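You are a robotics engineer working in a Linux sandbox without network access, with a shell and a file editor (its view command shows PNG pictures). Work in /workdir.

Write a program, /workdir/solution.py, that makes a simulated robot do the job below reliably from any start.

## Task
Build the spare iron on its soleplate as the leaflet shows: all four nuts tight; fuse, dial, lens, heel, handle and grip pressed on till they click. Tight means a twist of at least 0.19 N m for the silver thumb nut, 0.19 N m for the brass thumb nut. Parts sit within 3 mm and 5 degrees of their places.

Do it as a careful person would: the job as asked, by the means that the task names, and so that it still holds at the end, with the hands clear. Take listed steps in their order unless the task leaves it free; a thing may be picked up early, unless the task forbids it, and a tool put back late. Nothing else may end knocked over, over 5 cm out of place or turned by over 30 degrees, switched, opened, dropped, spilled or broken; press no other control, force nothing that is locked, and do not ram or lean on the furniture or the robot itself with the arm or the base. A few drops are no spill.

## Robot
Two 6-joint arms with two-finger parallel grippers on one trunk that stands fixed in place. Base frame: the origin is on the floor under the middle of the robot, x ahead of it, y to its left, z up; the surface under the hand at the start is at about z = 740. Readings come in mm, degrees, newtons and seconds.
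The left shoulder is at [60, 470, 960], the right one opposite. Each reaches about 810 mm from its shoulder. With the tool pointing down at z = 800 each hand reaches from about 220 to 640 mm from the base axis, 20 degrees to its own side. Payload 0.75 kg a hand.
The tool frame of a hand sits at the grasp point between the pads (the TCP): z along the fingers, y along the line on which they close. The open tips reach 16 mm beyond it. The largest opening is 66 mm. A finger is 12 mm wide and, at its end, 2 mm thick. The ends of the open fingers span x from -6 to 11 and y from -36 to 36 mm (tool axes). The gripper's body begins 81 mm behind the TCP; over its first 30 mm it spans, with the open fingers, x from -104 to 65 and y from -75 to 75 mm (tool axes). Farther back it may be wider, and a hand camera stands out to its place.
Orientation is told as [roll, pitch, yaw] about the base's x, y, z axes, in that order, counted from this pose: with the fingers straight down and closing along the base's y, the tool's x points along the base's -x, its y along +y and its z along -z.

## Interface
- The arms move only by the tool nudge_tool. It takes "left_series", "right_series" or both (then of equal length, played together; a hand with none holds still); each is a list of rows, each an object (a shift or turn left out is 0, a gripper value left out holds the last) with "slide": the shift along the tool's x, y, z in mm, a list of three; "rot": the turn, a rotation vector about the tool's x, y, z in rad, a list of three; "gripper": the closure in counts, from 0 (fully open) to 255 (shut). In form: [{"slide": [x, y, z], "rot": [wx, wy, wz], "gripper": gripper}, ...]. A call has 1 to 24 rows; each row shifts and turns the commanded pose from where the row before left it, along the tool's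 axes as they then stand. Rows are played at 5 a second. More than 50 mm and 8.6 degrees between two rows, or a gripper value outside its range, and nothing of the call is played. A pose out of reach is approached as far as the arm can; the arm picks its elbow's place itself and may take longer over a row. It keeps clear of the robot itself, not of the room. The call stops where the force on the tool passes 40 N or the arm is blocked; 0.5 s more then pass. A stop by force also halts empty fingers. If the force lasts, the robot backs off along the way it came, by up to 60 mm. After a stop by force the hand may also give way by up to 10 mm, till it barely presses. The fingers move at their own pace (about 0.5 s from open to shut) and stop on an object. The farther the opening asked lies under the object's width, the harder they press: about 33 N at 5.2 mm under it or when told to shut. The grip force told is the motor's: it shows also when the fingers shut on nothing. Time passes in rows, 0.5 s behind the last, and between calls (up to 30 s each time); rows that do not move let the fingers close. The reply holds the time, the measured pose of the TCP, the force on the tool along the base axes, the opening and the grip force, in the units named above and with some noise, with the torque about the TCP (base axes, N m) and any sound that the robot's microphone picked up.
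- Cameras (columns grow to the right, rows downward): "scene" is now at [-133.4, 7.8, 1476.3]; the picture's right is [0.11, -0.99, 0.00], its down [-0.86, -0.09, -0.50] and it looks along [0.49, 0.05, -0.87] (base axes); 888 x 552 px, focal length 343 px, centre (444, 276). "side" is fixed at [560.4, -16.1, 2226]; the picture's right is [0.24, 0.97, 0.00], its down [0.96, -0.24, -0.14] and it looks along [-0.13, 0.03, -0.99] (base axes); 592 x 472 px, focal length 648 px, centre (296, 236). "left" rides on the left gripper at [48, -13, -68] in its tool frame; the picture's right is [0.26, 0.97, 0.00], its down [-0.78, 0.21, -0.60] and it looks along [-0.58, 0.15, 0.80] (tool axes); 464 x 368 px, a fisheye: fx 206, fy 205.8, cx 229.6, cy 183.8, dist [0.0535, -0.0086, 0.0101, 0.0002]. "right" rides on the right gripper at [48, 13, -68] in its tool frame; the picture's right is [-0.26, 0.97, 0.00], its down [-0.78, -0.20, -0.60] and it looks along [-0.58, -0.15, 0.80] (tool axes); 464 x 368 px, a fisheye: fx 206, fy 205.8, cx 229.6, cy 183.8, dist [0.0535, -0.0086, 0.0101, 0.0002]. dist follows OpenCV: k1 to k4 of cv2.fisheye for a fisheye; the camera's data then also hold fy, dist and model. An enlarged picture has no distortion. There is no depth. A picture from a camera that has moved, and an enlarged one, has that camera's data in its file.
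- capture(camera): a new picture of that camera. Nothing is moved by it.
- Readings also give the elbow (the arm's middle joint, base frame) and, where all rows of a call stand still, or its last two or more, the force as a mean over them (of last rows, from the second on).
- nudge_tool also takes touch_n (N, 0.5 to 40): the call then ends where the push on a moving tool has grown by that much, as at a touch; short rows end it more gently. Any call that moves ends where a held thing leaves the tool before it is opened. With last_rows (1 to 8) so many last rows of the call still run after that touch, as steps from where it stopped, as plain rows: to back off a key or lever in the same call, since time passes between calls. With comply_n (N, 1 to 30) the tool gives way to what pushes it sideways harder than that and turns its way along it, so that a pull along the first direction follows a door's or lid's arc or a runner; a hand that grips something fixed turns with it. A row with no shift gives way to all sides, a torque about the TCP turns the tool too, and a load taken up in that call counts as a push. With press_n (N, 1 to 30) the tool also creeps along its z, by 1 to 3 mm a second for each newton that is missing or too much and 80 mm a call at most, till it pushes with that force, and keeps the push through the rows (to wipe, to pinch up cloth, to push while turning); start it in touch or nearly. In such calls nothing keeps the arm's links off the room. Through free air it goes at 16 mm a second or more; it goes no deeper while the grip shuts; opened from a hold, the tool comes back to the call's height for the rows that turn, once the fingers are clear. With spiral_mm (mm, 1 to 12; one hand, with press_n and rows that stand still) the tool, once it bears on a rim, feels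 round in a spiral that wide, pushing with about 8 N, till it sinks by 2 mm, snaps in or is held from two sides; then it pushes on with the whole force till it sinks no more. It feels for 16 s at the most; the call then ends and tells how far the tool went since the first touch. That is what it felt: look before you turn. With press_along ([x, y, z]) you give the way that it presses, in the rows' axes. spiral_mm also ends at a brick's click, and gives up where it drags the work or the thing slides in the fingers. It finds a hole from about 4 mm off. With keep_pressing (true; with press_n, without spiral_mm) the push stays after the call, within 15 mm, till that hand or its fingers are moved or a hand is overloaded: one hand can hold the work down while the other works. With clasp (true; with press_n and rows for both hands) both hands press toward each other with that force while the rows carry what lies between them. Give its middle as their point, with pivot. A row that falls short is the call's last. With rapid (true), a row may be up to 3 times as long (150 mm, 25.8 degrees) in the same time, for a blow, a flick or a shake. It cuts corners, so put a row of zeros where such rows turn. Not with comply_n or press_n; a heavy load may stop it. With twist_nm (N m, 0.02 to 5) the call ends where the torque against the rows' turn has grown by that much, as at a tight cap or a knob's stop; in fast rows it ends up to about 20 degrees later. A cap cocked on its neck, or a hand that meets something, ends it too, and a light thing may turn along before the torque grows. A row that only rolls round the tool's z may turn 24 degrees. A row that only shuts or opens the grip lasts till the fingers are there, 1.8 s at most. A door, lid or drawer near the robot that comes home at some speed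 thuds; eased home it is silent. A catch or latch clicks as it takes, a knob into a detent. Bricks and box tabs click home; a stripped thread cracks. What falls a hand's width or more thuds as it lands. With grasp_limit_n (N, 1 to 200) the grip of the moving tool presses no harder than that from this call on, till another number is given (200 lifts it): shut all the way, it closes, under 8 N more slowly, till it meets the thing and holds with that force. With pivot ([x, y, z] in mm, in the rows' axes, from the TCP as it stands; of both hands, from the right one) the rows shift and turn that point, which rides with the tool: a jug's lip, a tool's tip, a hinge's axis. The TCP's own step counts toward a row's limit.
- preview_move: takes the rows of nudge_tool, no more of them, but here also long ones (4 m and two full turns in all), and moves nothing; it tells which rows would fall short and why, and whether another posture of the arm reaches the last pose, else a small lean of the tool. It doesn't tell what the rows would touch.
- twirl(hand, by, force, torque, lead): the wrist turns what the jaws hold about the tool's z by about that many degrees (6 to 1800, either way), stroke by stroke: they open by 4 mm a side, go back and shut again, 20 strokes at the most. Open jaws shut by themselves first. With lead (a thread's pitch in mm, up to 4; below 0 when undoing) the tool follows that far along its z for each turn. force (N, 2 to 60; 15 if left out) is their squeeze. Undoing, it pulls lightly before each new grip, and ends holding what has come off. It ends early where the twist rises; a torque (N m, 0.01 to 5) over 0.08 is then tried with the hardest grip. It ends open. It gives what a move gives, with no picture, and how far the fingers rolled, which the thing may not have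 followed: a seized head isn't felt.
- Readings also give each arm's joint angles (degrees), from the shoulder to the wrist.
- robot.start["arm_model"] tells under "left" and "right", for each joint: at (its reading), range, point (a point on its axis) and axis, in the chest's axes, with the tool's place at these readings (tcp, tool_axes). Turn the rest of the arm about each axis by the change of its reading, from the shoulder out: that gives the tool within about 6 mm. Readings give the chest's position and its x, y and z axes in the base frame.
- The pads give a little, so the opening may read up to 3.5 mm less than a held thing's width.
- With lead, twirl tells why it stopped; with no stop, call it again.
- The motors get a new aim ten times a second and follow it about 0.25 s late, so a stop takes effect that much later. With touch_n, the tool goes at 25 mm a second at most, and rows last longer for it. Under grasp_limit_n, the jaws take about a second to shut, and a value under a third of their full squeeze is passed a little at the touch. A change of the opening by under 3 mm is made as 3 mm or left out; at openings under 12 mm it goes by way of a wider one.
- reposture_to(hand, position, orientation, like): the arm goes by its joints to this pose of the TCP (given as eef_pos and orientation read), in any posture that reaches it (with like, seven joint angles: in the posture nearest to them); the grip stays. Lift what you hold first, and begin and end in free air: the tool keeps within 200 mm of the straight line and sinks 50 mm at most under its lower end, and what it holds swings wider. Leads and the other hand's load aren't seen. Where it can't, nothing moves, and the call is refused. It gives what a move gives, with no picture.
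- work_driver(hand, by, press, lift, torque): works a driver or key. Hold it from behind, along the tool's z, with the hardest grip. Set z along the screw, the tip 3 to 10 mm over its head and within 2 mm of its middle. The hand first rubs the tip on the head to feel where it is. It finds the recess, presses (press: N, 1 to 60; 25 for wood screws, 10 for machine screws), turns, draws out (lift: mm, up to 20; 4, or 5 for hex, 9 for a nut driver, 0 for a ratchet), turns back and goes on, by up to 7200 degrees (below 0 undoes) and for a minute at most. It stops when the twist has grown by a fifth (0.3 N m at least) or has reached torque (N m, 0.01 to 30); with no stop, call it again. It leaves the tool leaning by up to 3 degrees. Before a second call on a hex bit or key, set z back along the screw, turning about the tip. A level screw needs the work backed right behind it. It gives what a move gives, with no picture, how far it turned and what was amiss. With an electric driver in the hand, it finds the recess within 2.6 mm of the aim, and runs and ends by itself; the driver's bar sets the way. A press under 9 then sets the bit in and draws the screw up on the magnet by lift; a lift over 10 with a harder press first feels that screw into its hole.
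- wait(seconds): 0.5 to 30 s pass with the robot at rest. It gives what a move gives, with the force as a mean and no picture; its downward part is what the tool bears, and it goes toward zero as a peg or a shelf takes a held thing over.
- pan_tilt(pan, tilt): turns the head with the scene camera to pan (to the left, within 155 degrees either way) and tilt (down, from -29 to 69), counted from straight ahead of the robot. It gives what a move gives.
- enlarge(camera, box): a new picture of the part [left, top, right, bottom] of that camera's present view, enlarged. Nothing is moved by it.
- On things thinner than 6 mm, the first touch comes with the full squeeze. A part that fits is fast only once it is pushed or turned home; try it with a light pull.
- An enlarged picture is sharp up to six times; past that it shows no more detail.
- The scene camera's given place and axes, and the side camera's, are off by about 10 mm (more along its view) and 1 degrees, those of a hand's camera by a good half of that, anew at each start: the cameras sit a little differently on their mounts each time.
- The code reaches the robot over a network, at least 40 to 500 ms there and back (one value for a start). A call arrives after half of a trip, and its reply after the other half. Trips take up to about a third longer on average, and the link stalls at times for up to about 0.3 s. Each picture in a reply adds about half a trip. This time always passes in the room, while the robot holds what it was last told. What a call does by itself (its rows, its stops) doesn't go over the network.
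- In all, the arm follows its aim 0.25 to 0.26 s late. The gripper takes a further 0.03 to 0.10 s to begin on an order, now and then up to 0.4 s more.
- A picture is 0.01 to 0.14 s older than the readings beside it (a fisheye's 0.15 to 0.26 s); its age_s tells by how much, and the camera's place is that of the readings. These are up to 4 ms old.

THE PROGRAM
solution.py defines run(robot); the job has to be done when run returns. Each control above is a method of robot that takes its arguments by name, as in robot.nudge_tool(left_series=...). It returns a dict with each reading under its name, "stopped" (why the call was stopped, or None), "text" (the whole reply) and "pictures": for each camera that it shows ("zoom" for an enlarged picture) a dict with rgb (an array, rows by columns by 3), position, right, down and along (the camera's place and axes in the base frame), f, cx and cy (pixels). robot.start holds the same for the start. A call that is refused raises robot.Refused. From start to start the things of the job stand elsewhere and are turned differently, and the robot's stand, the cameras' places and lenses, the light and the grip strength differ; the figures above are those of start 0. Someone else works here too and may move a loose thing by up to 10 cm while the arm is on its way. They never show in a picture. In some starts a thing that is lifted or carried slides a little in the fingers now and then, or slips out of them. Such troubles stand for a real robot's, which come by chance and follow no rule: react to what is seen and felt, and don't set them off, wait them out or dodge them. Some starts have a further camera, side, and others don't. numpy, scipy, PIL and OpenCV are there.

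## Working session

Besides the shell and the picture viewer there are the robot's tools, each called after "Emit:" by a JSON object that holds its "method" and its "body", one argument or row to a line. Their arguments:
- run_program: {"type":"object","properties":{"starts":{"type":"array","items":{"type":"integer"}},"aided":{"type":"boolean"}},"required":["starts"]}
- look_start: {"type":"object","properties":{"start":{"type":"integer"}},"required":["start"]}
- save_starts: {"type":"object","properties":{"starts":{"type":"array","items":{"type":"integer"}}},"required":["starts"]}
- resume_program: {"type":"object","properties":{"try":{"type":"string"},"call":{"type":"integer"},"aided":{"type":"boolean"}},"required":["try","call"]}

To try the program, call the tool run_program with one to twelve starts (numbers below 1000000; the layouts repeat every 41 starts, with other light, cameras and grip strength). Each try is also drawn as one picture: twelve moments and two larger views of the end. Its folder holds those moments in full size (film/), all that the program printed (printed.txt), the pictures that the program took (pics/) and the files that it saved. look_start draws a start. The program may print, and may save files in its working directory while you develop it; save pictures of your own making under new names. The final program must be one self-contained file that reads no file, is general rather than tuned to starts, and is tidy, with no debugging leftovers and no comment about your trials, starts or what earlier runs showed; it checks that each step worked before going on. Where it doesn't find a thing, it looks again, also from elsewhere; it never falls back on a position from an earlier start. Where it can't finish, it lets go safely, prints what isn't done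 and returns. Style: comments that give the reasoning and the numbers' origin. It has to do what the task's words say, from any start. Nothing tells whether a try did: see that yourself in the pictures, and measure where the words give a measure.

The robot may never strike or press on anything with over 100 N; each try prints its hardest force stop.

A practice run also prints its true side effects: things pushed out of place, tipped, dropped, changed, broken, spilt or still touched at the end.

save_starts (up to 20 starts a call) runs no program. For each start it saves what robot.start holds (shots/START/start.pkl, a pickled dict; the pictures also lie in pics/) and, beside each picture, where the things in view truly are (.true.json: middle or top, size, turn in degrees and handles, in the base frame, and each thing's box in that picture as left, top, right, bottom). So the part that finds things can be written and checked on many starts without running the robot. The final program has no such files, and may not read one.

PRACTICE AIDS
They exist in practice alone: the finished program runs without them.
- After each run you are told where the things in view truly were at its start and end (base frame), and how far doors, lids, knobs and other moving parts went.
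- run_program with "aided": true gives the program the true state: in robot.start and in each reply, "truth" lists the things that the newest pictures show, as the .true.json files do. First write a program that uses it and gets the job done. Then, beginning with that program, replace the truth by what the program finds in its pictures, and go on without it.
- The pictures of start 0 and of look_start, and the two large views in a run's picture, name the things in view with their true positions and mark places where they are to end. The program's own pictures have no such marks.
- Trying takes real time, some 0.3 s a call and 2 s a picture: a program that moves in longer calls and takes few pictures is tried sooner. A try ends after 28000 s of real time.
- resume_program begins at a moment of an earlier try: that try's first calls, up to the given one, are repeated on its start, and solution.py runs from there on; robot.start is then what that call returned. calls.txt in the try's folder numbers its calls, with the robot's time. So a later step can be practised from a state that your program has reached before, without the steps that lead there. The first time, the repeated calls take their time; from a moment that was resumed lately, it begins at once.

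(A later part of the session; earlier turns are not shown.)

View /workdir/pics/x5.png

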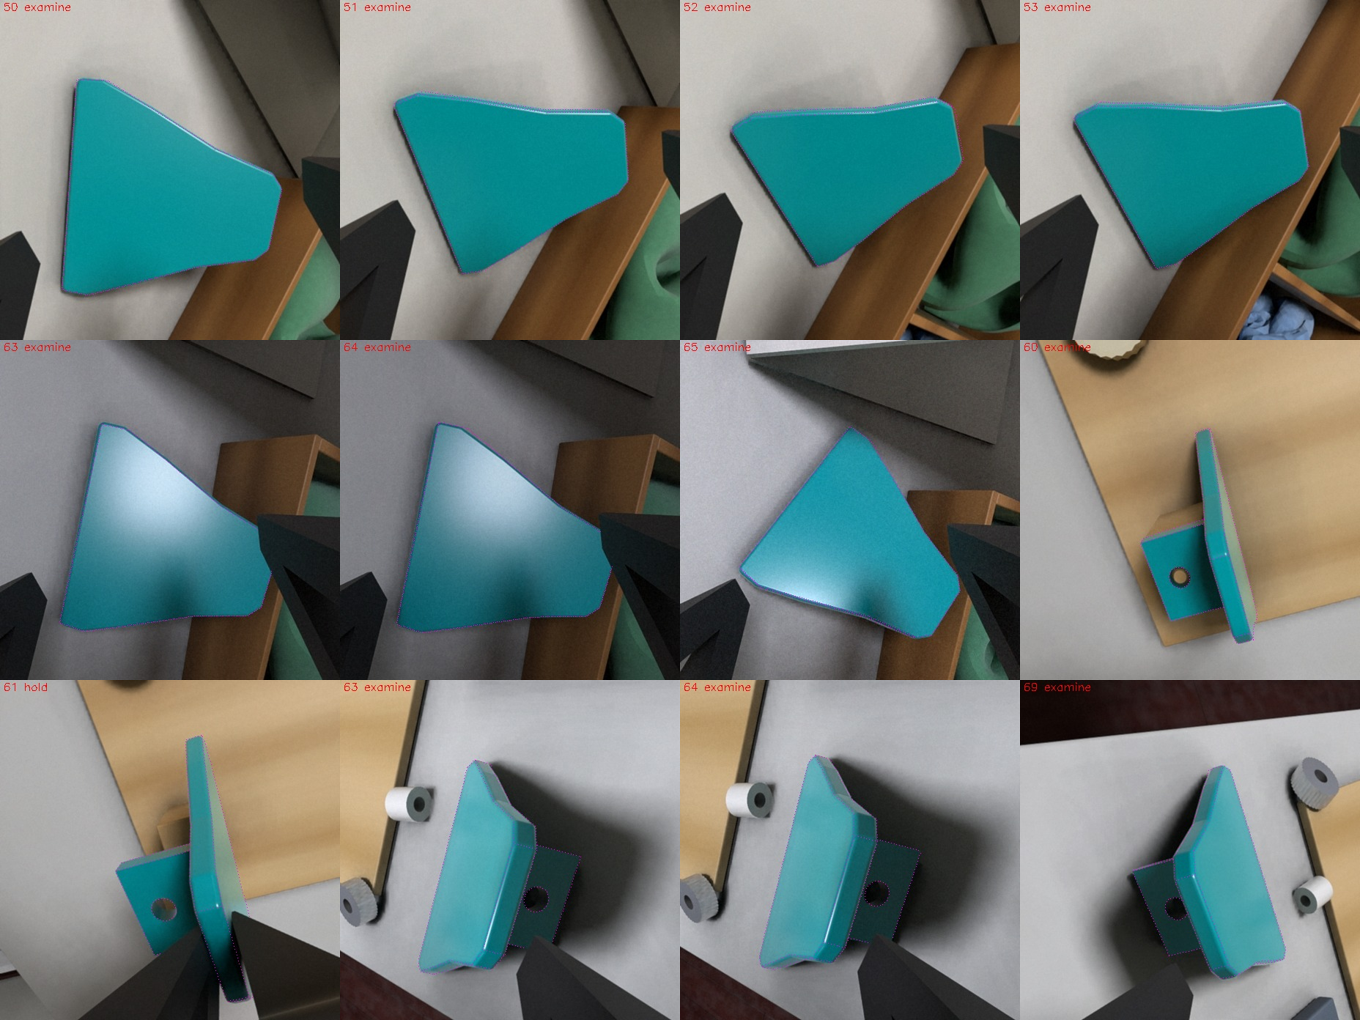

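```bash
cd /workdir; grep -A1 -E "^#(544|545|546|547|548) " runs/026_start30/spy.txt | cut -c1-1000; echo; grep -h -o -E "(row|rows) [^|]*(out of reach|fell short|fall short)[^|]*" runs/026_start*/spy.txt | sed -E 's/[0-9]+(\.[0-9]+)?/N/g' | sort | uniq -c | sort -rn | head; grep -c -E "out of reach" runs/026_start*/spy.txt
```

```text
#544 nudge_tool {'left_series': 5}
   clock: 679.7 | left_force: [-5.8, 14.3, 3.7] | left_torque: [0.21, -0.02, 0.04] | left_width: 29.0 | left_finger_force: 0.0 | left_joint angles: [72.0, 59.0, 0.0, 59.2, -36.4, 108.4, -116.7] | left hand out of reach, approached as far as the arm can: row 5 (row 5: the arm would meet the robot's body; short by 5.0 mm and 0.0 degrees) | right_force: [3.8, -1.0, 1.0] | right_torque: [-0.01, -0.03, -0.05] | right_width: 24.8 | right_finger_force: 0.1 | right_joint angles: [-16.5, -35.7, 0.0, 123.3, 0.0, 92.1, -16.8] | left joints allow a turn about the tool's z of: [50.0, 0.0]
#545 reposture_to {'hand': 'left', 'position': [299.48892673763766, 95.69244725897579, 829.9316142914554], 'orientation': [-56.2588529150869, 10.628429434556638, 162.76044843638476], 'like': [72.0, 59.0, 0.0, 59.2, -36.4, 108.4, -116.7]}
   clock: 680.7 | left_force: [-1.5, 7.5, -0.3] | left_torque: [-0.17, -0.07, -0.14] | left_width: 29.0 | left_finger_force: 0.1 | left_joint angles: [72.0, 59.0, 0.0, 59.2, -36.4, 108.4, -116.8] | right_force: [3.3, 0.3, 0.4] | right_torque: [-0.03, -0.09, -0.01] | right_width: 24.8 | right_finger_force: 0.1 | right_joint angles: [-16.5, -35.7, 0.0, 123.3, 0.0, 92.1, -16.8]
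#546 nudge_tool {'left_series': 1}
   clock: 681.5 | left_force: [-3.8, 16.9, 3.7] | left_torque: [-0.22, 0.14, -0.09] | left_width: 29.0 | left_finger_force: 0.0 | left_joint angles: [72.1, 59.1, 0.0, 58.9, -36.4, 108.4, -116.5] | left hand out of reach, approached as far as the arm can: row 1 (row 1: the arm would meet the robot's body; short by 6.0 mm and 1.0 degrees) | right_force: [3.0, -0.8, 0.3] | right_torque: [0.03, -0.08, 0.0] | right_width: 24.8 | right_finger_force: 0.1 | right_joint angles: [-16.5, -35.7, 0.0, 123.3, 0.0, 92.1, -16.8] | left joints allow a turn about the tool's z of: [50.0, 0.0]
#547 reposture_to {'hand': 'left', 'position': [299.49000247685296, 94.58256019198609, 829.6785329565826], 'orientation': [-56.051256150891376, 10.923239259093153, 162.9701899779168], 'like': [72.1, 59.1, 0.0, 58.9, -36.4, 108.4, -116.5]}
   clock: 682.4 | left_force: [2.4, -3.4, -1.4] | left_torque: [0.13, 0.02, 0.07] | left_width: 29.0 | left_finger_force: 0.2 | left_joint angles: [72.1, 59.1, 0.0, 58.9, -36.2, 108.3, -116.5] | right_force: [3.6, -0.2, 1.7] | right_torque: [-0.03, -0.06, -0.02] | right_width: 24.8 | right_finger_force: 0.0 | right_joint angles: [-16.5, -35.7, 0.0, 123.3, 0.0, 92.1, -16.8]
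#548 nudge_tool {'left_series': 1}
   clock: 683.3 | left_force: [-3.0, 11.6, 3.8] | left_torque: [-0.04, 0.16, -0.05] | left_width: 29.0 | left_finger_force: 0.0 | left_joint angles: [72.1, 59.1, 0.0, 58.9, -36.2, 108.3, -116.5] | left hand out of reach, approached as far as the arm can: row 1 (row 1: the arm would meet the robot's body; short by 6.0 mm and 1.0 degrees) | right_force: [3.8, 0.0, 1.0] | right_torque: [0.01, -0.06, -0.02] | right_width: 24.8 | right_finger_force: 0.1 | right_joint angles: [-16.5, -35.7, 0.0, 123.3, 0.0, 92.1, -16.8] | left joints allow a turn about the tool's z of: [50.0, 0.0]

runs/026_start11/spy.txt:0
runs/026_start19/spy.txt:0
runs/026_start2/spy.txt:0
runs/026_start21/spy.txt:0
runs/026_start24/spy.txt:0
runs/026_start30/spy.txt:36
runs/026_start33/spy.txt:0
runs/026_start35/spy.txt:0
runs/026_start37/spy.txt:0
runs/026_start5/spy.txt:0
runs/026_start7/spy.txt:0
runs/026_start9/spy.txt:0
```

```bash
cd /workdir; export OMP_NUM_THREADS=1; show(){ awk -v a="STEP $2" -v b="STEP $3" 'index($0,a){p=1} index($0,b){p=0} p' runs/026_start$1/notes.txt | grep -v -E " neighbour | draw | hoist0 | push | sight | survey | stop " | cut -c1-140 | head -$4; echo; }; show 19 skirt hood 40; show 5 fuse skirt 20; show 24 fuse skirt 24;  show 9 terminal thermostat 20
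```

```text
#332 t402 l STEP skirt 
#332 t402 l route skirt 0.1 1 51 False
#337 t412 r examine skirt [36] sup 0.78 n512 step [ 0.4 -0.2  0.4] [-0.7  0.5  0.4]
#344 t419 r grasp skirt 0.2 [-0.1  1.4  0.2] 27.2 [ 17.3  39.9  87.1  15.2  51.4 101.4]
#345 t420 r width skirt 6.2 5.2
#346 t422 r hoist  0.0 [-0.6 -0.3 -2.4] 477.6 487.8 None
#347 t422 r hold skirt [37] sup 0.46 n226 step [-1.5  0.5  4. ] [ 1.3 -3.8  0.6]
#351 t425 r hold skirt [38] sup 0.51 n434 step [-1.1  0.9 -0.9] [0.7 0.3 0.5]
#359 t432 r hold skirt [39] sup 0.57 n435 step [-1.   0.9 -0.5] [-0.1  0.2  0.4]
#359 t432 r guide skirt [40] sup 0.72 n264 step [-0.5 -0.   0.2] [ 0.1  0.1 -0. ]
#372 t444 r entry skirt 0.2 6.0 [ 0.5 -2.   0.2] 0.0
#372 t444 r seat skirt 0.2 0.0 [ 0.5 -2.   0.2]
#379 t452 r examine skirt [41] sup 0.47 n414 step [-0.5  2.6  4.3] [-1.8 -0.1  0.8]
#379 t452 r check skirt 0.8 4.5 2.2 None
#383 t456 r examine skirt [42] sup 0.51 n511 step [1.2 0.3 0. ] [-0.7  1.   2.2]
#383 t456 r check skirt 1.2 4.6 4.2 None
#387 t460 r examine skirt [43] sup 0.63 n449 step [-1.1 -0.2  3. ] [0.1 0.6 1.9]
#387 t460 r check skirt 0.9 7.6 5.8 None
#387 t460 r route skirt 0.1 1 51 False
#391 t467 r examine skirt [44] sup 0.73 n499 step [-1.5 -0.  -0.5] [ 0.7 -0.5 -0.2]
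#404 t479 r grasp skirt 1.5 [-0.2  0.1  1.5] 27.2 [ 46.4  53.7  55.1  12.5  65.9 130.3]
#405 t480 r width skirt 6.0 5.2
#406 t481 r hoist  0.0 [ 1.7 -1.3 -3.6] 559.4 579.2 None
#407 t481 r hold skirt [45] sup 0.47 n220 step [-1.4  1.4  4.1] [ 1.  -5.4  1.2]
#411 t484 r hold skirt [46] sup 0.51 n430 step [-1.5  0.8 -1.7] [ 2.4 -0.3  0.3]
#411 t484 r TROUBLE skirt the skirt has slid in the fingers
#415 t487 r hold skirt [47] sup 0.54 n425 step [-1.4  0.6 -0.7] [1.  0.1 0.4]
#438 t0 - route skirt 0.1 1 51 False
#442 t515 r examine skirt [48] sup 0.67 n511 step [ 0.3 -0.1  0. ] [-0.6  0.1  0.1]
#458 t530 r grasp skirt -0.3 [-1.1  1.2 -0.3] 27.2 [ 62.1  38.9  91.4  10.3  41.5 144.3]
#459 t531 r width skirt 6.0 5.2
#460 t532 r hoist  0.0 [ 1.9 -0.8 -3.7] 464.1 492.4 None
#461 t532 r hold skirt [49] sup 0.49 n222 step [-1.1  1.9  3.5] [ 2.5 -2.7  2.3]
#465 t536 r hold skirt [50] sup 0.51 n431 step [-2.   2.6 -2.3] [0.3 1.6 2.2]
#470 t540 r hold skirt [51] sup 0.66 n439 step [-0.1  1.3 -0.9] [0.5 2.4 2.6]
#470 t540 r guide skirt [52] sup 0.71 n255 step [-0.4  0.1  0. ] [ 0. -0.  0.]
#478 t547 r entry skirt 1.0 6.0 [0.8 0.2 1. ] 0.0
#480 t549 r seat skirt 0.3 0.0 [-0.5 -0.1  0.3]
#487 t558 r examine skirt [53] sup 0.75 n440 step [-3.1  0.3  3.2] [ 1.2 -0.5 -0.1]
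#487 t558 r check skirt 4.0 3.5 1.4 None

#247 t345 l STEP fuse 
#247 t345 l route fuse 0.5 0 38 False
#251 t352 l examine fuse [26] sup 0.63 n392 step [-0.2  0.8 -0.4] [ 2.5  1.1 -2. ]
#256 t362 l examine fuse [27] sup 0.00 n373 step [0.2 0.  0. ] [ 0. -0.  0.]
#256 t362 l trial fuse [28] sup 0.02 n284 step [ 2.3 -0.5  0.2] [-0.8 -0.6  0.6]
#256 t362 l route fuse 0.5 0 40 False
#260 t369 l examine fuse [29] sup 0.01 n383 step [-0.5 -0.1  0. ] [ 0.  -0.  -1.8]
#260 t369 l trial fuse [30] sup 0.01 n172 step [ 0.5 -0.1  0. ] [-0.   0.5 -2. ]
#264 t378 l examine fuse [31] sup 0.01 n397 step [-1.5  0.5 -0. ] [ 0.  -0.1 -0.3]
#264 t378 l trial fuse [32] sup 0.01 n300 step [-0.1  0.3 -0. ] [0.1 0.4 0.3]
#268 t384 l examine fuse [33] sup 0.01 n394 step [-1.5  0.5  0.1] [-0.1 -0.   0.6]
#268 t384 l trial fuse [34] sup 0.01 n265 step [0.2 0.1 0. ] [ 0.9 -1.8  1.9]
#272 t393 l examine fuse [35] sup 0.01 n383 step [-0.1 -0.1 -0. ] [ 0.  -0.2  0.8]
#272 t393 l trial fuse [36] sup 0.01 n300 step [-0.4 -0.2  0. ] [ 0.1 -1.2 -1.8]
#272 t393 l TROUBLE fuse the fuse is not where it was
#285 t0 - route fuse 3.0 0 35 False
#289 t420 l examine fuse [37] sup 0.58 n391 step [-0.1  1.1 -0.3] [-2.4  0.8  0.5]
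#294 t430 l examine fuse [38] sup 0.54 n396 step [ 1.1 -0.2 -0.1] [ 2.8 -0.1 -0.2]
#294 t430 l route fuse 3.1 0 35 False
#298 t438 l examine fuse [39] sup 0.70 n397 step [-1.4  1.4 -0.7] [-1.  -3.  -1.7]

#251 t360 l STEP fuse 
#251 t360 l route fuse 0.3 0 10 False
#255 t366 l examine fuse [28] sup 0.76 n370 step [-0.7 -0.  -0.3] [-2.5  3.4  3.5]
#260 t376 l examine fuse [29] sup 0.81 n376 step [ 0.5 -0.4 -0.3] [-1.6 -0.8 -1. ]
#260 t376 l route fuse 0.2 0 40 False
#264 t383 l examine fuse [30] sup 0.75 n355 step [0.4 0.5 0.5] [-1.9 -2.1  0.3]
#271 t392 l grasp fuse -1.4 [-0.6 -0.3 -1.4] 35.7 [ -22.    42.    87.9  -27.9   33.6 -131.5]
#272 t393 l width fuse 13.2 13.7
#273 t395 l hoist  0.0 [-1.3 -0.1 -2.7] 476.5 542.3 None
#274 t395 l hold fuse [31] sup 0.59 n264 step [-1.2 -0.8 -0.2] [ 0.6 -5.2  1.3]
#274 t395 l TROUBLE fuse the fuse is not held so that it can be put on
#278 t402 l hold fuse [32] sup 0.66 n392 step [0.1 0.  0.2] [-0.   0.6  0. ]
#295 t0 - route fuse 0.2 0 40 False
#299 t433 l examine fuse [33] sup 0.76 n396 step [-1.6 -0.3  0.7] [ 1.3  2.1 -0.1]
#303 t441 l examine fuse [34] sup 0.66 n395 step [ 2.1  0.3 -0.2] [-1.1 -2.7 -0.7]
#303 t441 l route fuse 0.2 0 40 False
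#307 t446 l examine fuse [35] sup 0.75 n362 step [0.4 0.  0.5] [ 0.4 -2.   0.9]
#314 t456 l grasp fuse 0.2 [1.7 1.1 0.2] 35.7 [-39.9  27.8 116.8  32.9  17.6 106.3]
#315 t457 l width fuse 13.2 13.7
#316 t459 l hoist  0.0 [-0.7  0.  -1.9] 367.5 436.9 None
#317 t459 l hold fuse [36] sup 0.58 n214 step [ 0.  -0.6 -1.2] [-0.5 -1.6 -0. ]
#321 t463 l hold fuse [37] sup 0.66 n412 step [0.  0.6 0.7] [ 5.1 -2.5  1.4]
#321 t463 l guide fuse [38] sup 0.69 n244 step [0.6 1.  0.3] [ 0.  -0.  -0.2]
#329 t473 l entry fuse 2.9 5.7 [ 0.5 -0.1  2.9] 3.1

#167 t234 l STEP terminal block 
#167 t234 l route terminal block 0.6 0 10 False
#171 t238 l examine terminal block [17] sup 0.03 n535 step [ 0.5 -0.6  0. ] [ 0.1 -0.1 -0.7]
#171 t238 l trial terminal block [18] sup 0.04 n295 step [-0.3 -0.1 -0. ] [-2.  -0.3 -0. ]
#175 t245 l examine terminal block [19] sup 0.01 n539 step [-0.5  0.2 -0. ] [ 0.   0.1 -0.5]
#175 t245 l trial terminal block [20] sup 0.22 n284 step [-0.5  1.6  0.3] [14.1  1.9  1.7]
#179 t251 l examine terminal block [21] sup 0.01 n530 step [-0.7  0.4  0.1] [0.1 0.  0.3]
#179 t251 l trial terminal block [22] sup 0.03 n246 step [-1.2 -0.9 -0. ] [-1.4 -3.4  1.1]
#183 t258 l examine terminal block [23] sup 0.03 n526 step [0.6 4.  0.1] [-0.2  0.1 -2.3]
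#183 t258 l trial terminal block [24] sup 0.04 n231 step [0.1 0.4 0. ] [2.5 0.6 2.6]
#183 t258 l TROUBLE terminal block the terminal block is not where it was
#196 t0 - route terminal block 3.7 0 13 False
#200 t280 l examine terminal block [25] sup 0.69 n557 step [-0.5 -0.7  0.9] [-0.3 -0.2 -0. ]
#200 t280 l route terminal block 3.0 0 11 False
#204 t284 l examine terminal block [26] sup 0.67 n572 step [ 0.5  0.  -0.2] [0.2 0.2 0.1]
#213 t294 l grasp terminal block -0.4 [-0.8  0.2 -0.4] 52.0 [-15.2  50.7  68.  -12.5  43.9  39.4]
#214 t295 l width terminal block 47.2 48
#221 t310 l hoist  0.0 [-0.1 -0.7 -4.3] 535.6 597.7 None
#222 t310 l hold terminal block [27] sup 0.65 n295 step [-0.4 -0.4 -0.1] [-0.1  0.2 -0.2]
#226 t313 l hold terminal block [28] sup 0.74 n592 step [-0.1 -0.1  0.1] [-0.1  0.1 -0.1]
```

```bash
cd /workdir; wc -l src/*; cat src/40_arm*
```

```text
   214 src/10_geom.py
    71 src/20_models.py
    65 src/25_parts.py
   328 src/30_vision.py
   489 src/40_arm.py
   125 src/50_room.py
   303 src/55_grasps.py
   329 src/60_survey.py
   395 src/70_task.py
   371 src/80_job.py
  2690 total


# ---------------------------------------------------------------------------------------------------------------------
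# The arms. All poses here are true poses in the bench's axes; joint angles are those that the motors read.
# ---------------------------------------------------------------------------------------------------------------------

# Links, from robot.start["arm_model"]: the upper arm is cranked, 300 mm along and 60 mm across.
UPPER_ARM, CRANK, FOREARM, HAND = math.hypot(300, 60), math.atan2(60, 300), 300.0, 199.8
DOWN = np.diag([-1.0, 1.0, -1.0])  # the tool's axes at roll, pitch and yaw 0
# A little inside the real ranges (the shoulder's ends at 70), and away from a straight elbow (11) and wrist (0).
JOINT_RANGE = np.radians([[-120, 120], [-80, 69], [28, 155], [-130, 130], [7, 120], [-171, 171]])
STIFFNESS = np.array([150, 500, 400, 150, 115, 30]) * 1e3  # N mm per radian, from pressing on the table


def spin(axis, angles):
    """Rotation matrices about y (1) or z (2) for an array of angles."""
    R = np.zeros((*np.shape(angles), 3, 3))
    i, j = (axis + 1) % 3, (axis + 2) % 3
    R[..., axis, axis] = 1
    R[..., i, i] = R[..., j, j] = np.cos(angles)
    R[..., j, i] = np.sin(angles)
    R[..., i, j] = -R[..., j, i]
    return R


def forward(q):
    """The tool's pose from the shoulder, for one set of joint angles or an array of them."""
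    q = np.moveaxis(np.asarray(q), -1, 0)
    waist = spin(2, q[0])
    forearm = waist @ spin(1, q[1] + q[2])
    T = np.zeros((*q.shape[1:], 4, 4))
    T[..., :3, :3] = forearm @ spin(2, q[3]) @ spin(1, q[4]) @ spin(2, q[5])
    T[..., :3, 3] = UPPER_ARM * (waist @ spin(1, q[1] + CRANK))[..., 2] + FOREARM * forearm[..., 2] + HAND * T[..., :3, 2]
    T[..., 3, 3] = 1
    return T


def inverse(T):
    """The joint angles (elbow up, wrist bent down) for poses from the shoulder. Toward a pose that is beyond
    reach the arm stretches till its elbow is 14 degrees from straight."""
    x, y, z = np.moveaxis(T[..., :3, 3] - HAND * T[..., :3, 2], -1, 0)
    bend = np.arccos(np.clip((x * x + y * y + z * z - UPPER_ARM ** 2 - FOREARM ** 2) / (2 * UPPER_ARM * FOREARM), -1, 0.97))
    waist, elbow = np.arctan2(y, x), bend + CRANK
    shoulder = np.arctan2(np.hypot(x, y), z) - np.arctan2(FOREARM * np.sin(bend), UPPER_ARM + FOREARM * np.cos(bend)) - CRANK
    M = np.swapaxes(spin(2, waist) @ spin(1, shoulder + elbow), -1, -2) @ T[..., :3, :3]
    return np.stack([waist, shoulder, elbow, np.arctan2(M[..., 1, 2], M[..., 0, 2]),
                     np.arccos(np.clip(M[..., 2, 2], -1, 1)), np.arctan2(M[..., 2, 1], -M[..., 2, 0])], -1)


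def wrist_radius(q):
    return UPPER_ARM * np.sin(q[..., 1] + CRANK) + FOREARM * np.sin(q[..., 1] + q[..., 2])


def range_left(q):
    """How far (radians) the joint nearest to the end of its range is from it; negative beyond it."""
    return np.minimum(q - JOINT_RANGE[:, 0], JOINT_RANGE[:, 1] - q).min(-1)


def joint_room(q):
    """The same, where the wrist must also clear the trunk: it stays 135 mm ahead of the shoulders, at 100 mm a radian."""
    return np.minimum(range_left(q), (wrist_radius(q) * np.cos(q[..., 0]) - 135) / 100)


def eased(length):
    """Fractions of a way that is so many full rows long: it starts within two rows and stops within three."""
    for n in itertools.count(1):
        k = np.arange(n)
        steps = np.minimum(1, np.minimum((k + 1) / 2, (n - k) / 3))
        if steps.sum() >= length:
            return np.cumsum(steps) / steps.sum()


class Trouble(Exception):
    """A step did not go as planned."""


class Missing(Trouble):
    """A part is not where it was thought to be."""


class Arm:
    """One arm with its hand camera.

    The readings are some degrees off the true pose. A Kalman filter learns why from every picture of the bench. Its
    state is the offset of each joint, the part of that which changes with posture, the sag of three joints, and small
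    errors in the places of the shoulder and of the tool.
    """
    OFFSETS, LOCAL, SAG, SHOULDER, TOOL = slice(0, 6), slice(6, 12), slice(12, 15), slice(15, 21), slice(21, 27)
    LOCAL_SPREAD = np.radians([0.08, 0.1, 0.1, 0.2, 0.2, 0.2])

    def __init__(self, robot, side):
        self.robot, self.side = robot, side
        self.way = 1 if side == "left" else -1
        self.shoulder = shift(60, 470 * self.way, 960)
        self.base = shift(0, 0, -TABLE_Z)  # the robot's base in the bench's axes, once the bench is found
        self.state = np.zeros(27)
        self.covariance = np.diag(np.square([*np.radians([1, 1.3, 1.3, 2.3, 2, 2.3]), *self.LOCAL_SPREAD,
                                             *np.radians([0.7, 0.7, 0.7]), 16, 16, 2, *np.radians([0.15, 0.15, 1]),
                                             0.5, 0.5, 0.5, *np.radians([0.3, 0.3, 0.3])]))
        self.clicked = False  # whether a click has been heard since this was last reset
        self.read(robot.start)
        self.aim, self.last_seen = self.q.copy(), self.q.copy()
        self.moving = np.ones(6)  # the way each joint was last driven
        self.adrift = False  # whether the robot has changed the commanded pose by itself
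        self.shifts = 0  # the calls that have shifted the commanded pose since it was last set
        self.load = 0.0  # the weight (N) for which the commands make up
        self.wide = View(robot.start["pictures"][side])
        self.backdrop = self.wide.rgb
        self.told_mount = self.mount = inv(self.shoulder @ forward(self.q)) @ self.wide.T

    # Where the tool is --------------------------------------------------------------------------------------------

    def read(self, reply):
        told = pose(Rotation.from_euler("xyz", reply[self.side + "_orientation"], degrees=True).as_matrix() @ DOWN,
                    reply[self.side + "_eef_pos"])
        self.q = inverse(inv(self.shoulder) @ told)
        self.width, self.squeeze = reply[self.side + "_width"], reply[self.side + "_finger_force"]
        self.force = self.base[:3, :3] @ reply[self.side + "_force"]
        self.torque = self.base[:3, :3] @ reply[self.side + "_torque"]
        self.clicked |= "snap" in reply["text"]
        self.reply = reply

    def nearness(self, q):
        """How much of the posture's own error, as last seen, still holds at q."""
        return np.exp(-np.linalg.norm((q - self.last_seen) * [1, 1, 1, 0.5, 0.5, 0.3], axis=-1, keepdims=True) / 0.35)

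    def joint_errors(self, q, state):
        errors = state[self.OFFSETS] + self.nearness(q) * state[self.LOCAL]
        pitch = q[..., 1] + q[..., 2]
        errors[..., [1, 2, 4]] += state[self.SAG] * np.stack([wrist_radius(q) / 500 - 1, np.sin(pitch) - 1,
                                                              np.sin(pitch + q[..., 4])], -1)
        return errors

    def tool(self, q=None, state=None):
        q, state = self.q if q is None else q, self.state if state is None else state
        return (from_six(state[self.SHOULDER]) @ self.base @ self.shoulder @ forward(q + self.joint_errors(q, state))
                @ from_six(state[self.TOOL]))

    def joints(self, T):
        """The joint angles that put the tool at T (one pose or an array of them)."""
        true = inverse(inv(from_six(self.state[self.SHOULDER]) @ self.base @ self.shoulder) @ T
                       @ inv(from_six(self.state[self.TOOL])))
        return true - self.joint_errors(true - self.joint_errors(true, self.state), self.state)

    def sensitivity(self, point):
        """How the hand's true pose (shift at a point, turn) changes with each number of the filter's state."""
        back = inv(self.tool())
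        moves = [shift(-point) @ self.tool(state=self.state + 1e-5 * e) @ back @ shift(point) for e in np.eye(27)]
        return np.array([six(move) for move in moves]).T / 1e-5

    def uncertainty(self, point):
        """The covariance of the hand's true pose, about a point."""
        keep = np.ones(27)
        keep[self.LOCAL] = near = self.nearness(self.q)[0]
        self.state, self.last_seen = self.state * keep, self.q.copy()
        self.covariance = self.covariance * np.outer(keep, keep)
        self.covariance[self.LOCAL, self.LOCAL] += np.diag(self.LOCAL_SPREAD ** 2) * max(1 - near ** 2, 0.01)
        J = self.sensitivity(point)
        return J @ self.covariance @ J.T

    def learn(self, found, landmark):
        """Takes in the fit of a landmark. It seemed displaced by as much as the hand truly is the other way."""
        J = self.sensitivity(landmark.middle)
        prior = np.linalg.inv(J @ self.covariance @ J.T)
        gain = self.covariance @ J.T @ prior
        self.state = self.state - gain @ found.step
        self.covariance = self.covariance - gain @ (np.linalg.inv(prior) - np.linalg.inv(prior + found.information)) @ gain.T

    # Looking ------------------------------------------------------------------------------------------------------

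    def find_mount(self):
        """Finds where the camera truly sits (up to 20 mm from where it is said to) from the open fingers in its pictures.
        They are black, so the brightest that each pixel has been shows them against a pale background."""
        picture, shape = self.robot.capture(camera=self.side)["pictures"][self.side], fingers(self.width)
        self.wide = View(picture)
        self.backdrop = np.maximum(self.backdrop, self.wide.rgb)
        # The fingers' creases can be taken for their outline, so the search goes by their silhouette alone.
        silhouette, view = (View({**picture, "rgb": rgb}, self.wide.gains)
                            for rgb in (np.dstack([cv2.subtract(self.backdrop.max(2), 70)] * 3), self.backdrop))
        silhouette.T = view.T = self.told_mount

        def borne_out(T):
            """The share of the fingertips' outline that has a paler picture outside it than inside."""
            edges = Edges(view, shape, T, count=1500)
            tips = edges.outline & (edges.X[:, 2] > -15)
            inner, outer = (view.colours((edges.p + way * edges.normals)[None])[0].mean(1) for way in (-2, 2))
            return (tips & (outer > 1.5 * inner + 10)).sum() / max(tips.sum(), 20)

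        found = max((locate([silhouette], shape, shift(view.T[:3, :3] @ guess), doubt(4, 0.5), tries=1, enough=1, count=500)
                     for guess in itertools.product((-9, 0, 9), (-9, 0, 9), (-18, -6, 6, 18))),
                    key=lambda candidate: candidate.support + (candidate.count and borne_out(candidate.T)))
        found = fit([view], shape, found.T, doubt(4, 0.5), reaches=(4, 3), count=500, prior=np.eye(4))
        note("mount", self.side, found.support, borne_out(found.T), apply(found.T, TIP) - TIP)
        if not found.count or borne_out(found.T) < 0.9:
            return False
        self.mount = inv(found.T) @ self.told_mount
        return True

    def take(self, picture):
        """A view from a picture of this hand's camera, whose told place also gives the newest joint angles."""
        view = View(picture, self.wide.gains)
        self.q = inverse(inv(self.shoulder) @ view.T @ inv(self.told_mount))
        view.q, view.T = self.q, self.tool() @ self.mount
        return view

    def look(self):
        return self.take(self.robot.capture(camera=self.side)["pictures"][self.side])

    def zoom(self, points, margin=10):
        """An enlarged view of points, at 5.5 pixels to the mm at most: finer than that, knurls hide the outlines."""
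        self.wide.T = self.tool() @ self.mount
        p = np.clip(self.wide.project(points), 0, self.wide.size)
        least = self.wide.size[0] * self.wide.f[0] / 5.5 / np.linalg.norm(np.mean(points, 0) - self.wide.T[:3, 3])
        side = float(np.clip(max(np.ptp(p, axis=0).max() + 2 * margin, least), 78, 300))
        low = np.clip((p.min(0) + p.max(0) - side) / 2, 0, self.wide.size - side)
        reply = self.robot.enlarge(camera=self.side, box=[int(b) for b in (*low, *(low + side))])
        return self.take(reply["pictures"]["zoom"])

    def blinds(self):
        """The fingers, as a screen for this hand's pictures."""
        return fingers(self.width), self.tool()

    def sight(self, landmark, views, screens, tries=6, stray=0.0):
        """Fits a landmark to the views and, if they bear it out, corrects the filter and the views' poses by it.
        It lies loose, and may have strayed by so many mm. The hand then takes its bearings from where it is now."""
        leeway = np.zeros(27)
        leeway[self.SHOULDER] = np.square([stray, stray, 0, 0, 0, stray / 300])
        self.covariance = self.covariance + np.diag(leeway)
        covariance = self.uncertainty(landmark.middle)
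        for view in views:
            view.T = self.tool(view.q) @ self.mount
        found = locate(views, landmark, np.eye(4), covariance, [self.blinds(), *screens], tries, count=500)
        note("sight", "", found.support, found.count, found.step[:3], np.degrees(found.step[3:]), found.surprise)
        # The farther it may have strayed, the more it takes to rule out a chance fit.
        if found.support < (0.5 if stray > 2 else 0.4) or found.count < (160 if stray > 2 else 60) or found.surprise > 40:
            self.covariance = self.covariance - np.diag(leeway)
            return False
        self.learn(found, landmark)
        for view in views:
            view.T = self.tool(view.q) @ self.mount
        return True

    # Moving -------------------------------------------------------------------------------------------------------

    @staticmethod
    def lag(q, moving=0):
        """How far the command must lead each joint: gravity's sag, and friction the way the joint is moving.
        Both grow at the shoulder with the arm's reach. Measured by moving each joint to and fro."""
        reach = wrist_radius(q)
        sag = np.radians([0, -0.2 - 0.0025 * reach, -0.35, 0, -0.05, 0])
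        return sag + moving * np.radians([0.14, 0.42 + 0.0014 * reach, 0.35, 0.17, 0.25, 0.17])

    @staticmethod
    def give(q, point):
        """How far each joint gives way to a newton that pushes a point of the tool up, and how far (mm) that point."""
        heights = forward(q + 1e-5 * np.eye(7, 6))[:, 2] @ (*point, 1)
        levers = (heights[:6] - heights[6]) / 1e-5
        return levers / STIFFNESS, levers @ (levers / STIFFNESS)

    def command(self, q, moving=0, push=0.0, point=TIP):
        """The angles to command for the joints to be at q, moving one way or the other, and for a push down."""
        return q + self.lag(q, moving) + self.give(q, point)[0] * (self.load - push)

    def play(self, aims, opening=None, **options):
        """Commands the joint angles, a set per row. Returns why the robot stopped, or None."""
        rows, here, longest = [], forward(self.aim), 3 if options.get("rapid") else 1
        for there in forward(np.array(aims)):
            move = inv(here) @ there
            pieces = math.ceil(max(np.linalg.norm(move[:3, 3]) / 49, np.linalg.norm(vector_of(move)) / rad(8.5), 1e-9) / longest)
            stages = [blend(here, there, k / pieces) for k in range(pieces + 1)]
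            for step in (six(inv(a) @ b) for a, b in zip(stages, stages[1:])):
                rows.append({"slide": step[:3].round(4).tolist(), "rot": step[3:].round(7).tolist()})
            here = there
        if opening is not None:
            rows[0]["gripper"] = int(round(255 * (1 - min(opening, OPEN) / OPEN)))
        self.aim, self.shifts = np.array(aims[-1]), self.shifts + 1
        for first in range(0, len(rows), 24):
            self.read(self.robot.nudge_tool(**{self.side + "_series": rows[first:first + 24]}, **options))
            stopped = self.reply["stopped"] or "out of reach" in self.reply["text"] and "a row fell short"
            if stopped:
                self.aim = self.q.copy()
                self.regain_command()
                if "left the tool" in stopped:
                    raise Missing("the part slipped out of the fingers")
                return stopped
        return None

    def place_by_joints(self, aim, **like):
        """An absolute move, after which the commanded pose is known exactly. The rows only ever shift it."""
        T = self.shoulder @ forward(aim)
        angles = Rotation.from_matrix(T[:3, :3] @ DOWN).as_euler("xyz", degrees=True)
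        self.read(self.robot.reposture_to(hand=self.side, position=T[:3, 3].tolist(), orientation=angles.tolist(), **like))
        self.aim, self.adrift, self.shifts = aim, False, 0

    def start_up(self):
        """Parks beside the robot, out of the head camera's view of the bench."""
        self.parked = inverse(inv(self.shoulder) @ pose(DOWN, (230, 520 * self.way, 1050)))
        self.place_by_joints(self.parked)

    def regain_command(self):
        """A stop leaves the commanded pose some mm from the reading. A move to where the tool is sets it anew."""
        try:
            self.place_by_joints(self.command(self.q), like=self.reply[self.side + "_joint angles"])
        except self.robot.Refused:
            self.adrift = True

    def follow(self, path, opening=None, push=0, **options):
        """Follows a path of joint angles, leading them by their lag. A new opening is made before the move."""
        if range_left(np.array(path)).min() < rad(-3.5):
            raise Trouble("a move would leave the arm's reach")
        aims, previous = [] if opening is None else [self.aim], self.q
        for q in path:
            self.moving = np.where(abs(q - previous) > rad(0.004), np.sign(q - previous), self.moving)
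            aims.append(self.command(q, self.moving, push))
            previous = q
        return self.play(aims, opening, **options)

    def timed(self, waypoints, speed, pace=7.3):
        """Rows along waypoints in joint space, at a speed in mm a second and a pace in degrees a row."""
        waypoints = np.array(waypoints)
        poses = forward(waypoints)
        turns = Rotation.from_matrix(np.swapaxes(poses[:-1, :3, :3], 1, 2) @ poses[1:, :3, :3]).magnitude()
        lengths = np.maximum(np.linalg.norm(np.diff(poses[:, :3, 3], axis=0), axis=1) / (speed / 5),
                             np.maximum(turns, abs(np.diff(waypoints, axis=0)).max(1) * 0.7) / rad(pace))
        along = np.concatenate([[0], np.cumsum(lengths + 1e-9)])
        return np.column_stack([np.interp(eased(along[-1]) * along[-1], along, joint) for joint in waypoints.T])

    def line(self, T, speed=100, **options):
        """Goes straight to a pose."""
        here = self.tool()
        return self.follow(self.timed(self.joints(np.array([blend(here, T, t) for t in np.linspace(0, 1, 9)])), speed), **options)

    def rise(self, height, speed=80):
        return self.line(shift(0, 0, height) @ self.tool(), speed)

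    def hoist(self, height, weight):
        """Lifts a load of so many newtons. Friction may call for 5 more. False if it does not come up even so."""
        goal, self.load = shift(0, 0, height) @ self.tool(), weight
        stopped = self.line(goal, 80)
        note("hoist0", "", self.offset(goal))
        while not stopped and self.offset(goal)[2] < -5 and self.load < weight + 5:
            self.load = min(self.load + (-self.offset(goal)[2] - 2) / self.give(self.q, TIP)[1], weight + 5)
            stopped = self.line(goal, 80)
        note("hoist", "", self.load, self.offset(goal), wrist_radius(self.q), np.hypot(*forward(self.q)[:2, 3]), stopped)
        self.load = weight
        return not stopped and self.offset(goal)[2] >= -5.5

    def draw_off(self, point, radius):
        """Raises a part by 12 mm off a peg. A pull aside would jam it there, so it goes by short, well-aimed steps,
        and is wiggled if it lags behind them."""
        start = self.tool()
        for height in (3, 6, 9, 12):
            self.step(shift(0, 0, height) @ start)
            note("draw", "", height, self.offset(start, point))
            if self.offset(start, point)[2] < height - 3.5:
                self.stir(shift(0, 0, height) @ start, point, radius, 1.5, push=-4)

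    def step(self, T, push=0.0, point=TIP, lead=1.0):
        """One row toward a pose close by, pushing down at a point of the tool with so many newtons. lead is the share
        of the joints' friction that is made up for."""
        q = self.joints(T)
        self.moving = lead * np.clip((q - push * self.give(q, point)[0] - self.q) / rad(0.06), -1, 1)
        return self.play([self.command(q, self.moving, push, point)])

    def offset(self, T, point=TIP):
        """How far a point of the tool is from where it would be at pose T."""
        return apply(self.tool(), point) - apply(T, point)

    def settle(self, T, point=TIP, within=0.7, rounds=4):
        """Trims the pose sideways. Each small move lands within about 0.8 mm, so it may take a few."""
        for _ in range(rounds):
            off = self.offset(T, point)
            if np.hypot(*off[:2]) < within and abs(off[2]) < 2.5:
                break
            self.step(T)

    def lower(self, T, point=TIP, end=0.0, stride=3.0, push=0.0, search=()):
        """Lets the tool down in strides till it is at the height end above pose T, and returns the height reached.

        Friction in the joints drowns the force reading, so a touch shows only as strides that make no headway. The
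        tool then pushes, and slides to each of the sideways shifts in search, till it sinks again or all are tried.
        """
        lowest = height = self.offset(T, point)[2]
        stalls, side = 0, np.zeros(2)
        while height > end + 0.8 and stalls < 2 + (len(search) + 1 if push else 0):
            if stalls < 2:
                stopped = self.step(shift(*side, max(lowest - stride, end) - 1.5 * stalls) @ T)
            else:
                side = side if stalls == 2 else search[stalls - 3]
                stopped = self.step(shift(*side, min(height, lowest + 1) - 1) @ T, push, point)
            height = self.offset(T, point)[2]
            if stopped:
                break
            stalls = 0 if height < lowest - (0.6 if stalls < 2 else 1.5) else stalls + 1
            lowest = min(lowest, height) if stalls < 3 else lowest
        return height

    def stir(self, T, point, radius, reach, push=5):
        """Wiggles a part (of that radius, at a point of the tool) that is caught on an edge, pushing it down lightly.
        It is drawn to and fro through its aim in ever new directions, reach mm each way, and twisted by as much."""
        height, beats = self.offset(T, point)[2] - 0.3 * push, 2 * math.pi * (np.arange(18) + 1)
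        poses = [shift(0, 0, height) @ shift(rot_z(beat / 26 + reach)[:3, 0] * reach * math.sin(beat / 6))
                 @ turn(UP * reach / max(radius, 50) * math.sin(beat / 9), apply(T, point)) @ T for beat in beats]
        return self.follow(self.joints(np.array(poses)), push=push)

    def relax(self):
        """Commands the pose that the tool has, so that it neither pushes nor creeps."""
        self.play([self.command(self.q)])

    def steady(self):
        """Holds still in free air. The commanded pose drifts by a mm in a hundred calls, so now and then it is set anew."""
        if self.shifts > 20:
            self.regain_command()
        else:
            self.relax()

    def grip(self, opening):
        """Opens or shuts the fingers with the arm relaxed. A stop by force halts them, and they are then told again."""
        for _ in range(3):
            if not self.play([self.command(self.q)] * 2, opening):
                return


def pointing(at, heading, lean, roll=0.0):
    """A tool pose whose fingertips are at a point, leaning toward a heading. At roll 0 the camera is underneath."""
    return shift(at) @ rot_z(heading) @ rot_y(-lean) @ pose(DOWN) @ rot_z(roll) @ shift(-TIP)


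# ---------------------------------------------------------------------------------------------------------------------
# The head camera
# ---------------------------------------------------------------------------------------------------------------------

def top_view(view, xs, ys, z):
    """The colours that a view shows on a level grid (rows along y), and where it shows any."""
    X, Y = np.meshgrid(xs, ys)
    p = view.project(np.dstack([X, Y, np.full_like(X, z)]))
    return view.colours(p), view.inside(p, 1)


class Head:
    def __init__(self, robot):
        self.robot = robot
        self.wide = self.base = None

    def find_bench(self):
        """Finds the bench, and so the robot's base in the bench's axes. Other head angles are tried if need be."""
        for pan, tilt in ((0, 50), (0, 42), (12, 52), (-12, 52), (0, 60)):
            self.robot.pan_tilt(pan=pan, tilt=tilt)
            view = self.wide = View(self.robot.capture(camera="scene")["pictures"]["scene"])
            guess = self.rough_bench(view)
            found = locate([view], BENCH, guess, doubt(12, (1, 1, 2.5)), tries=6, enough=0.6, count=600)
            if found.support > 0.4 and found.count > 300:
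                # The table is level and its height known; the rest of the fit's pose is the camera's error.
                level = shift(*found.T[:2, 3], TABLE_Z) @ rot_z(math.atan2(found.T[1, 0], found.T[0, 0]))
                view.T, self.base = inv(found.T) @ view.T, inv(level)
                return
        raise Trouble("the jig and its boards are not in sight")

    @staticmethod
    def rough_bench(view, cell=6):
        """Slides and turns the pattern of two wooden boards with the slate jig between them over the table."""
        xs, ys = np.arange(-300, 1300, cell, float), np.arange(-900, 900, cell, float)
        colours, seen = top_view(view, xs, ys, TABLE_Z + BOARD_TOP)
        picture = ((likeness(colours, np.array(WOOD)) - likeness(colours, np.array(SLATE))) * seen).astype(np.float32)
        half = 85
        X, Y = np.meshgrid(*[np.arange(-half, half + 1) * cell] * 2)
        best = (-np.inf,)
        for yaw in np.radians(np.arange(-180, 180, 3)):
            x, y = X * math.cos(yaw) + Y * math.sin(yaw), Y * math.cos(yaw) - X * math.sin(yaw)
            beyond = np.maximum(abs(abs(x) - 305) - 150, abs(y + 20) - 165)  # distance outside the nearer board
            pattern = (beyond < 0) * 1.0 - (beyond > 0) * (beyond < 30) - (abs(x) < 128) * (abs(y) < 80) * 1.5
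            scores = cv2.matchTemplate(picture, pattern.astype(np.float32), cv2.TM_CCORR)
            row, column = np.unravel_index(scores.argmax(), scores.shape)
            best = max(best, (scores[row, column], xs[column + half], ys[row + half], yaw))
        return shift(best[1], best[2], TABLE_Z) @ rot_z(best[3])

    def enlarge(self, middle, width):
        """An enlarged view, so many pixels of the wide one across, about one of its pixels."""
        size = np.minimum(self.wide.size * width / self.wide.size[0], self.wide.size)
        low = np.clip(middle - size / 2, 0, self.wide.size - size)
        reply = self.robot.enlarge(camera="scene", box=[int(b) for b in (*low, *(low + size))])
        view = View(reply["pictures"]["zoom"], self.wide.gains)
        view.T = self.wide.T
        return view

    def zoom(self, points, margin=8):
        p = self.wide.project(points)
        extent = (np.ptp(p, axis=0) + 2 * margin) / self.wide.size
        return self.enlarge((p.min(0) + p.max(0)) / 2, self.wide.size[0] * max(*extent, 1 / 6))
```

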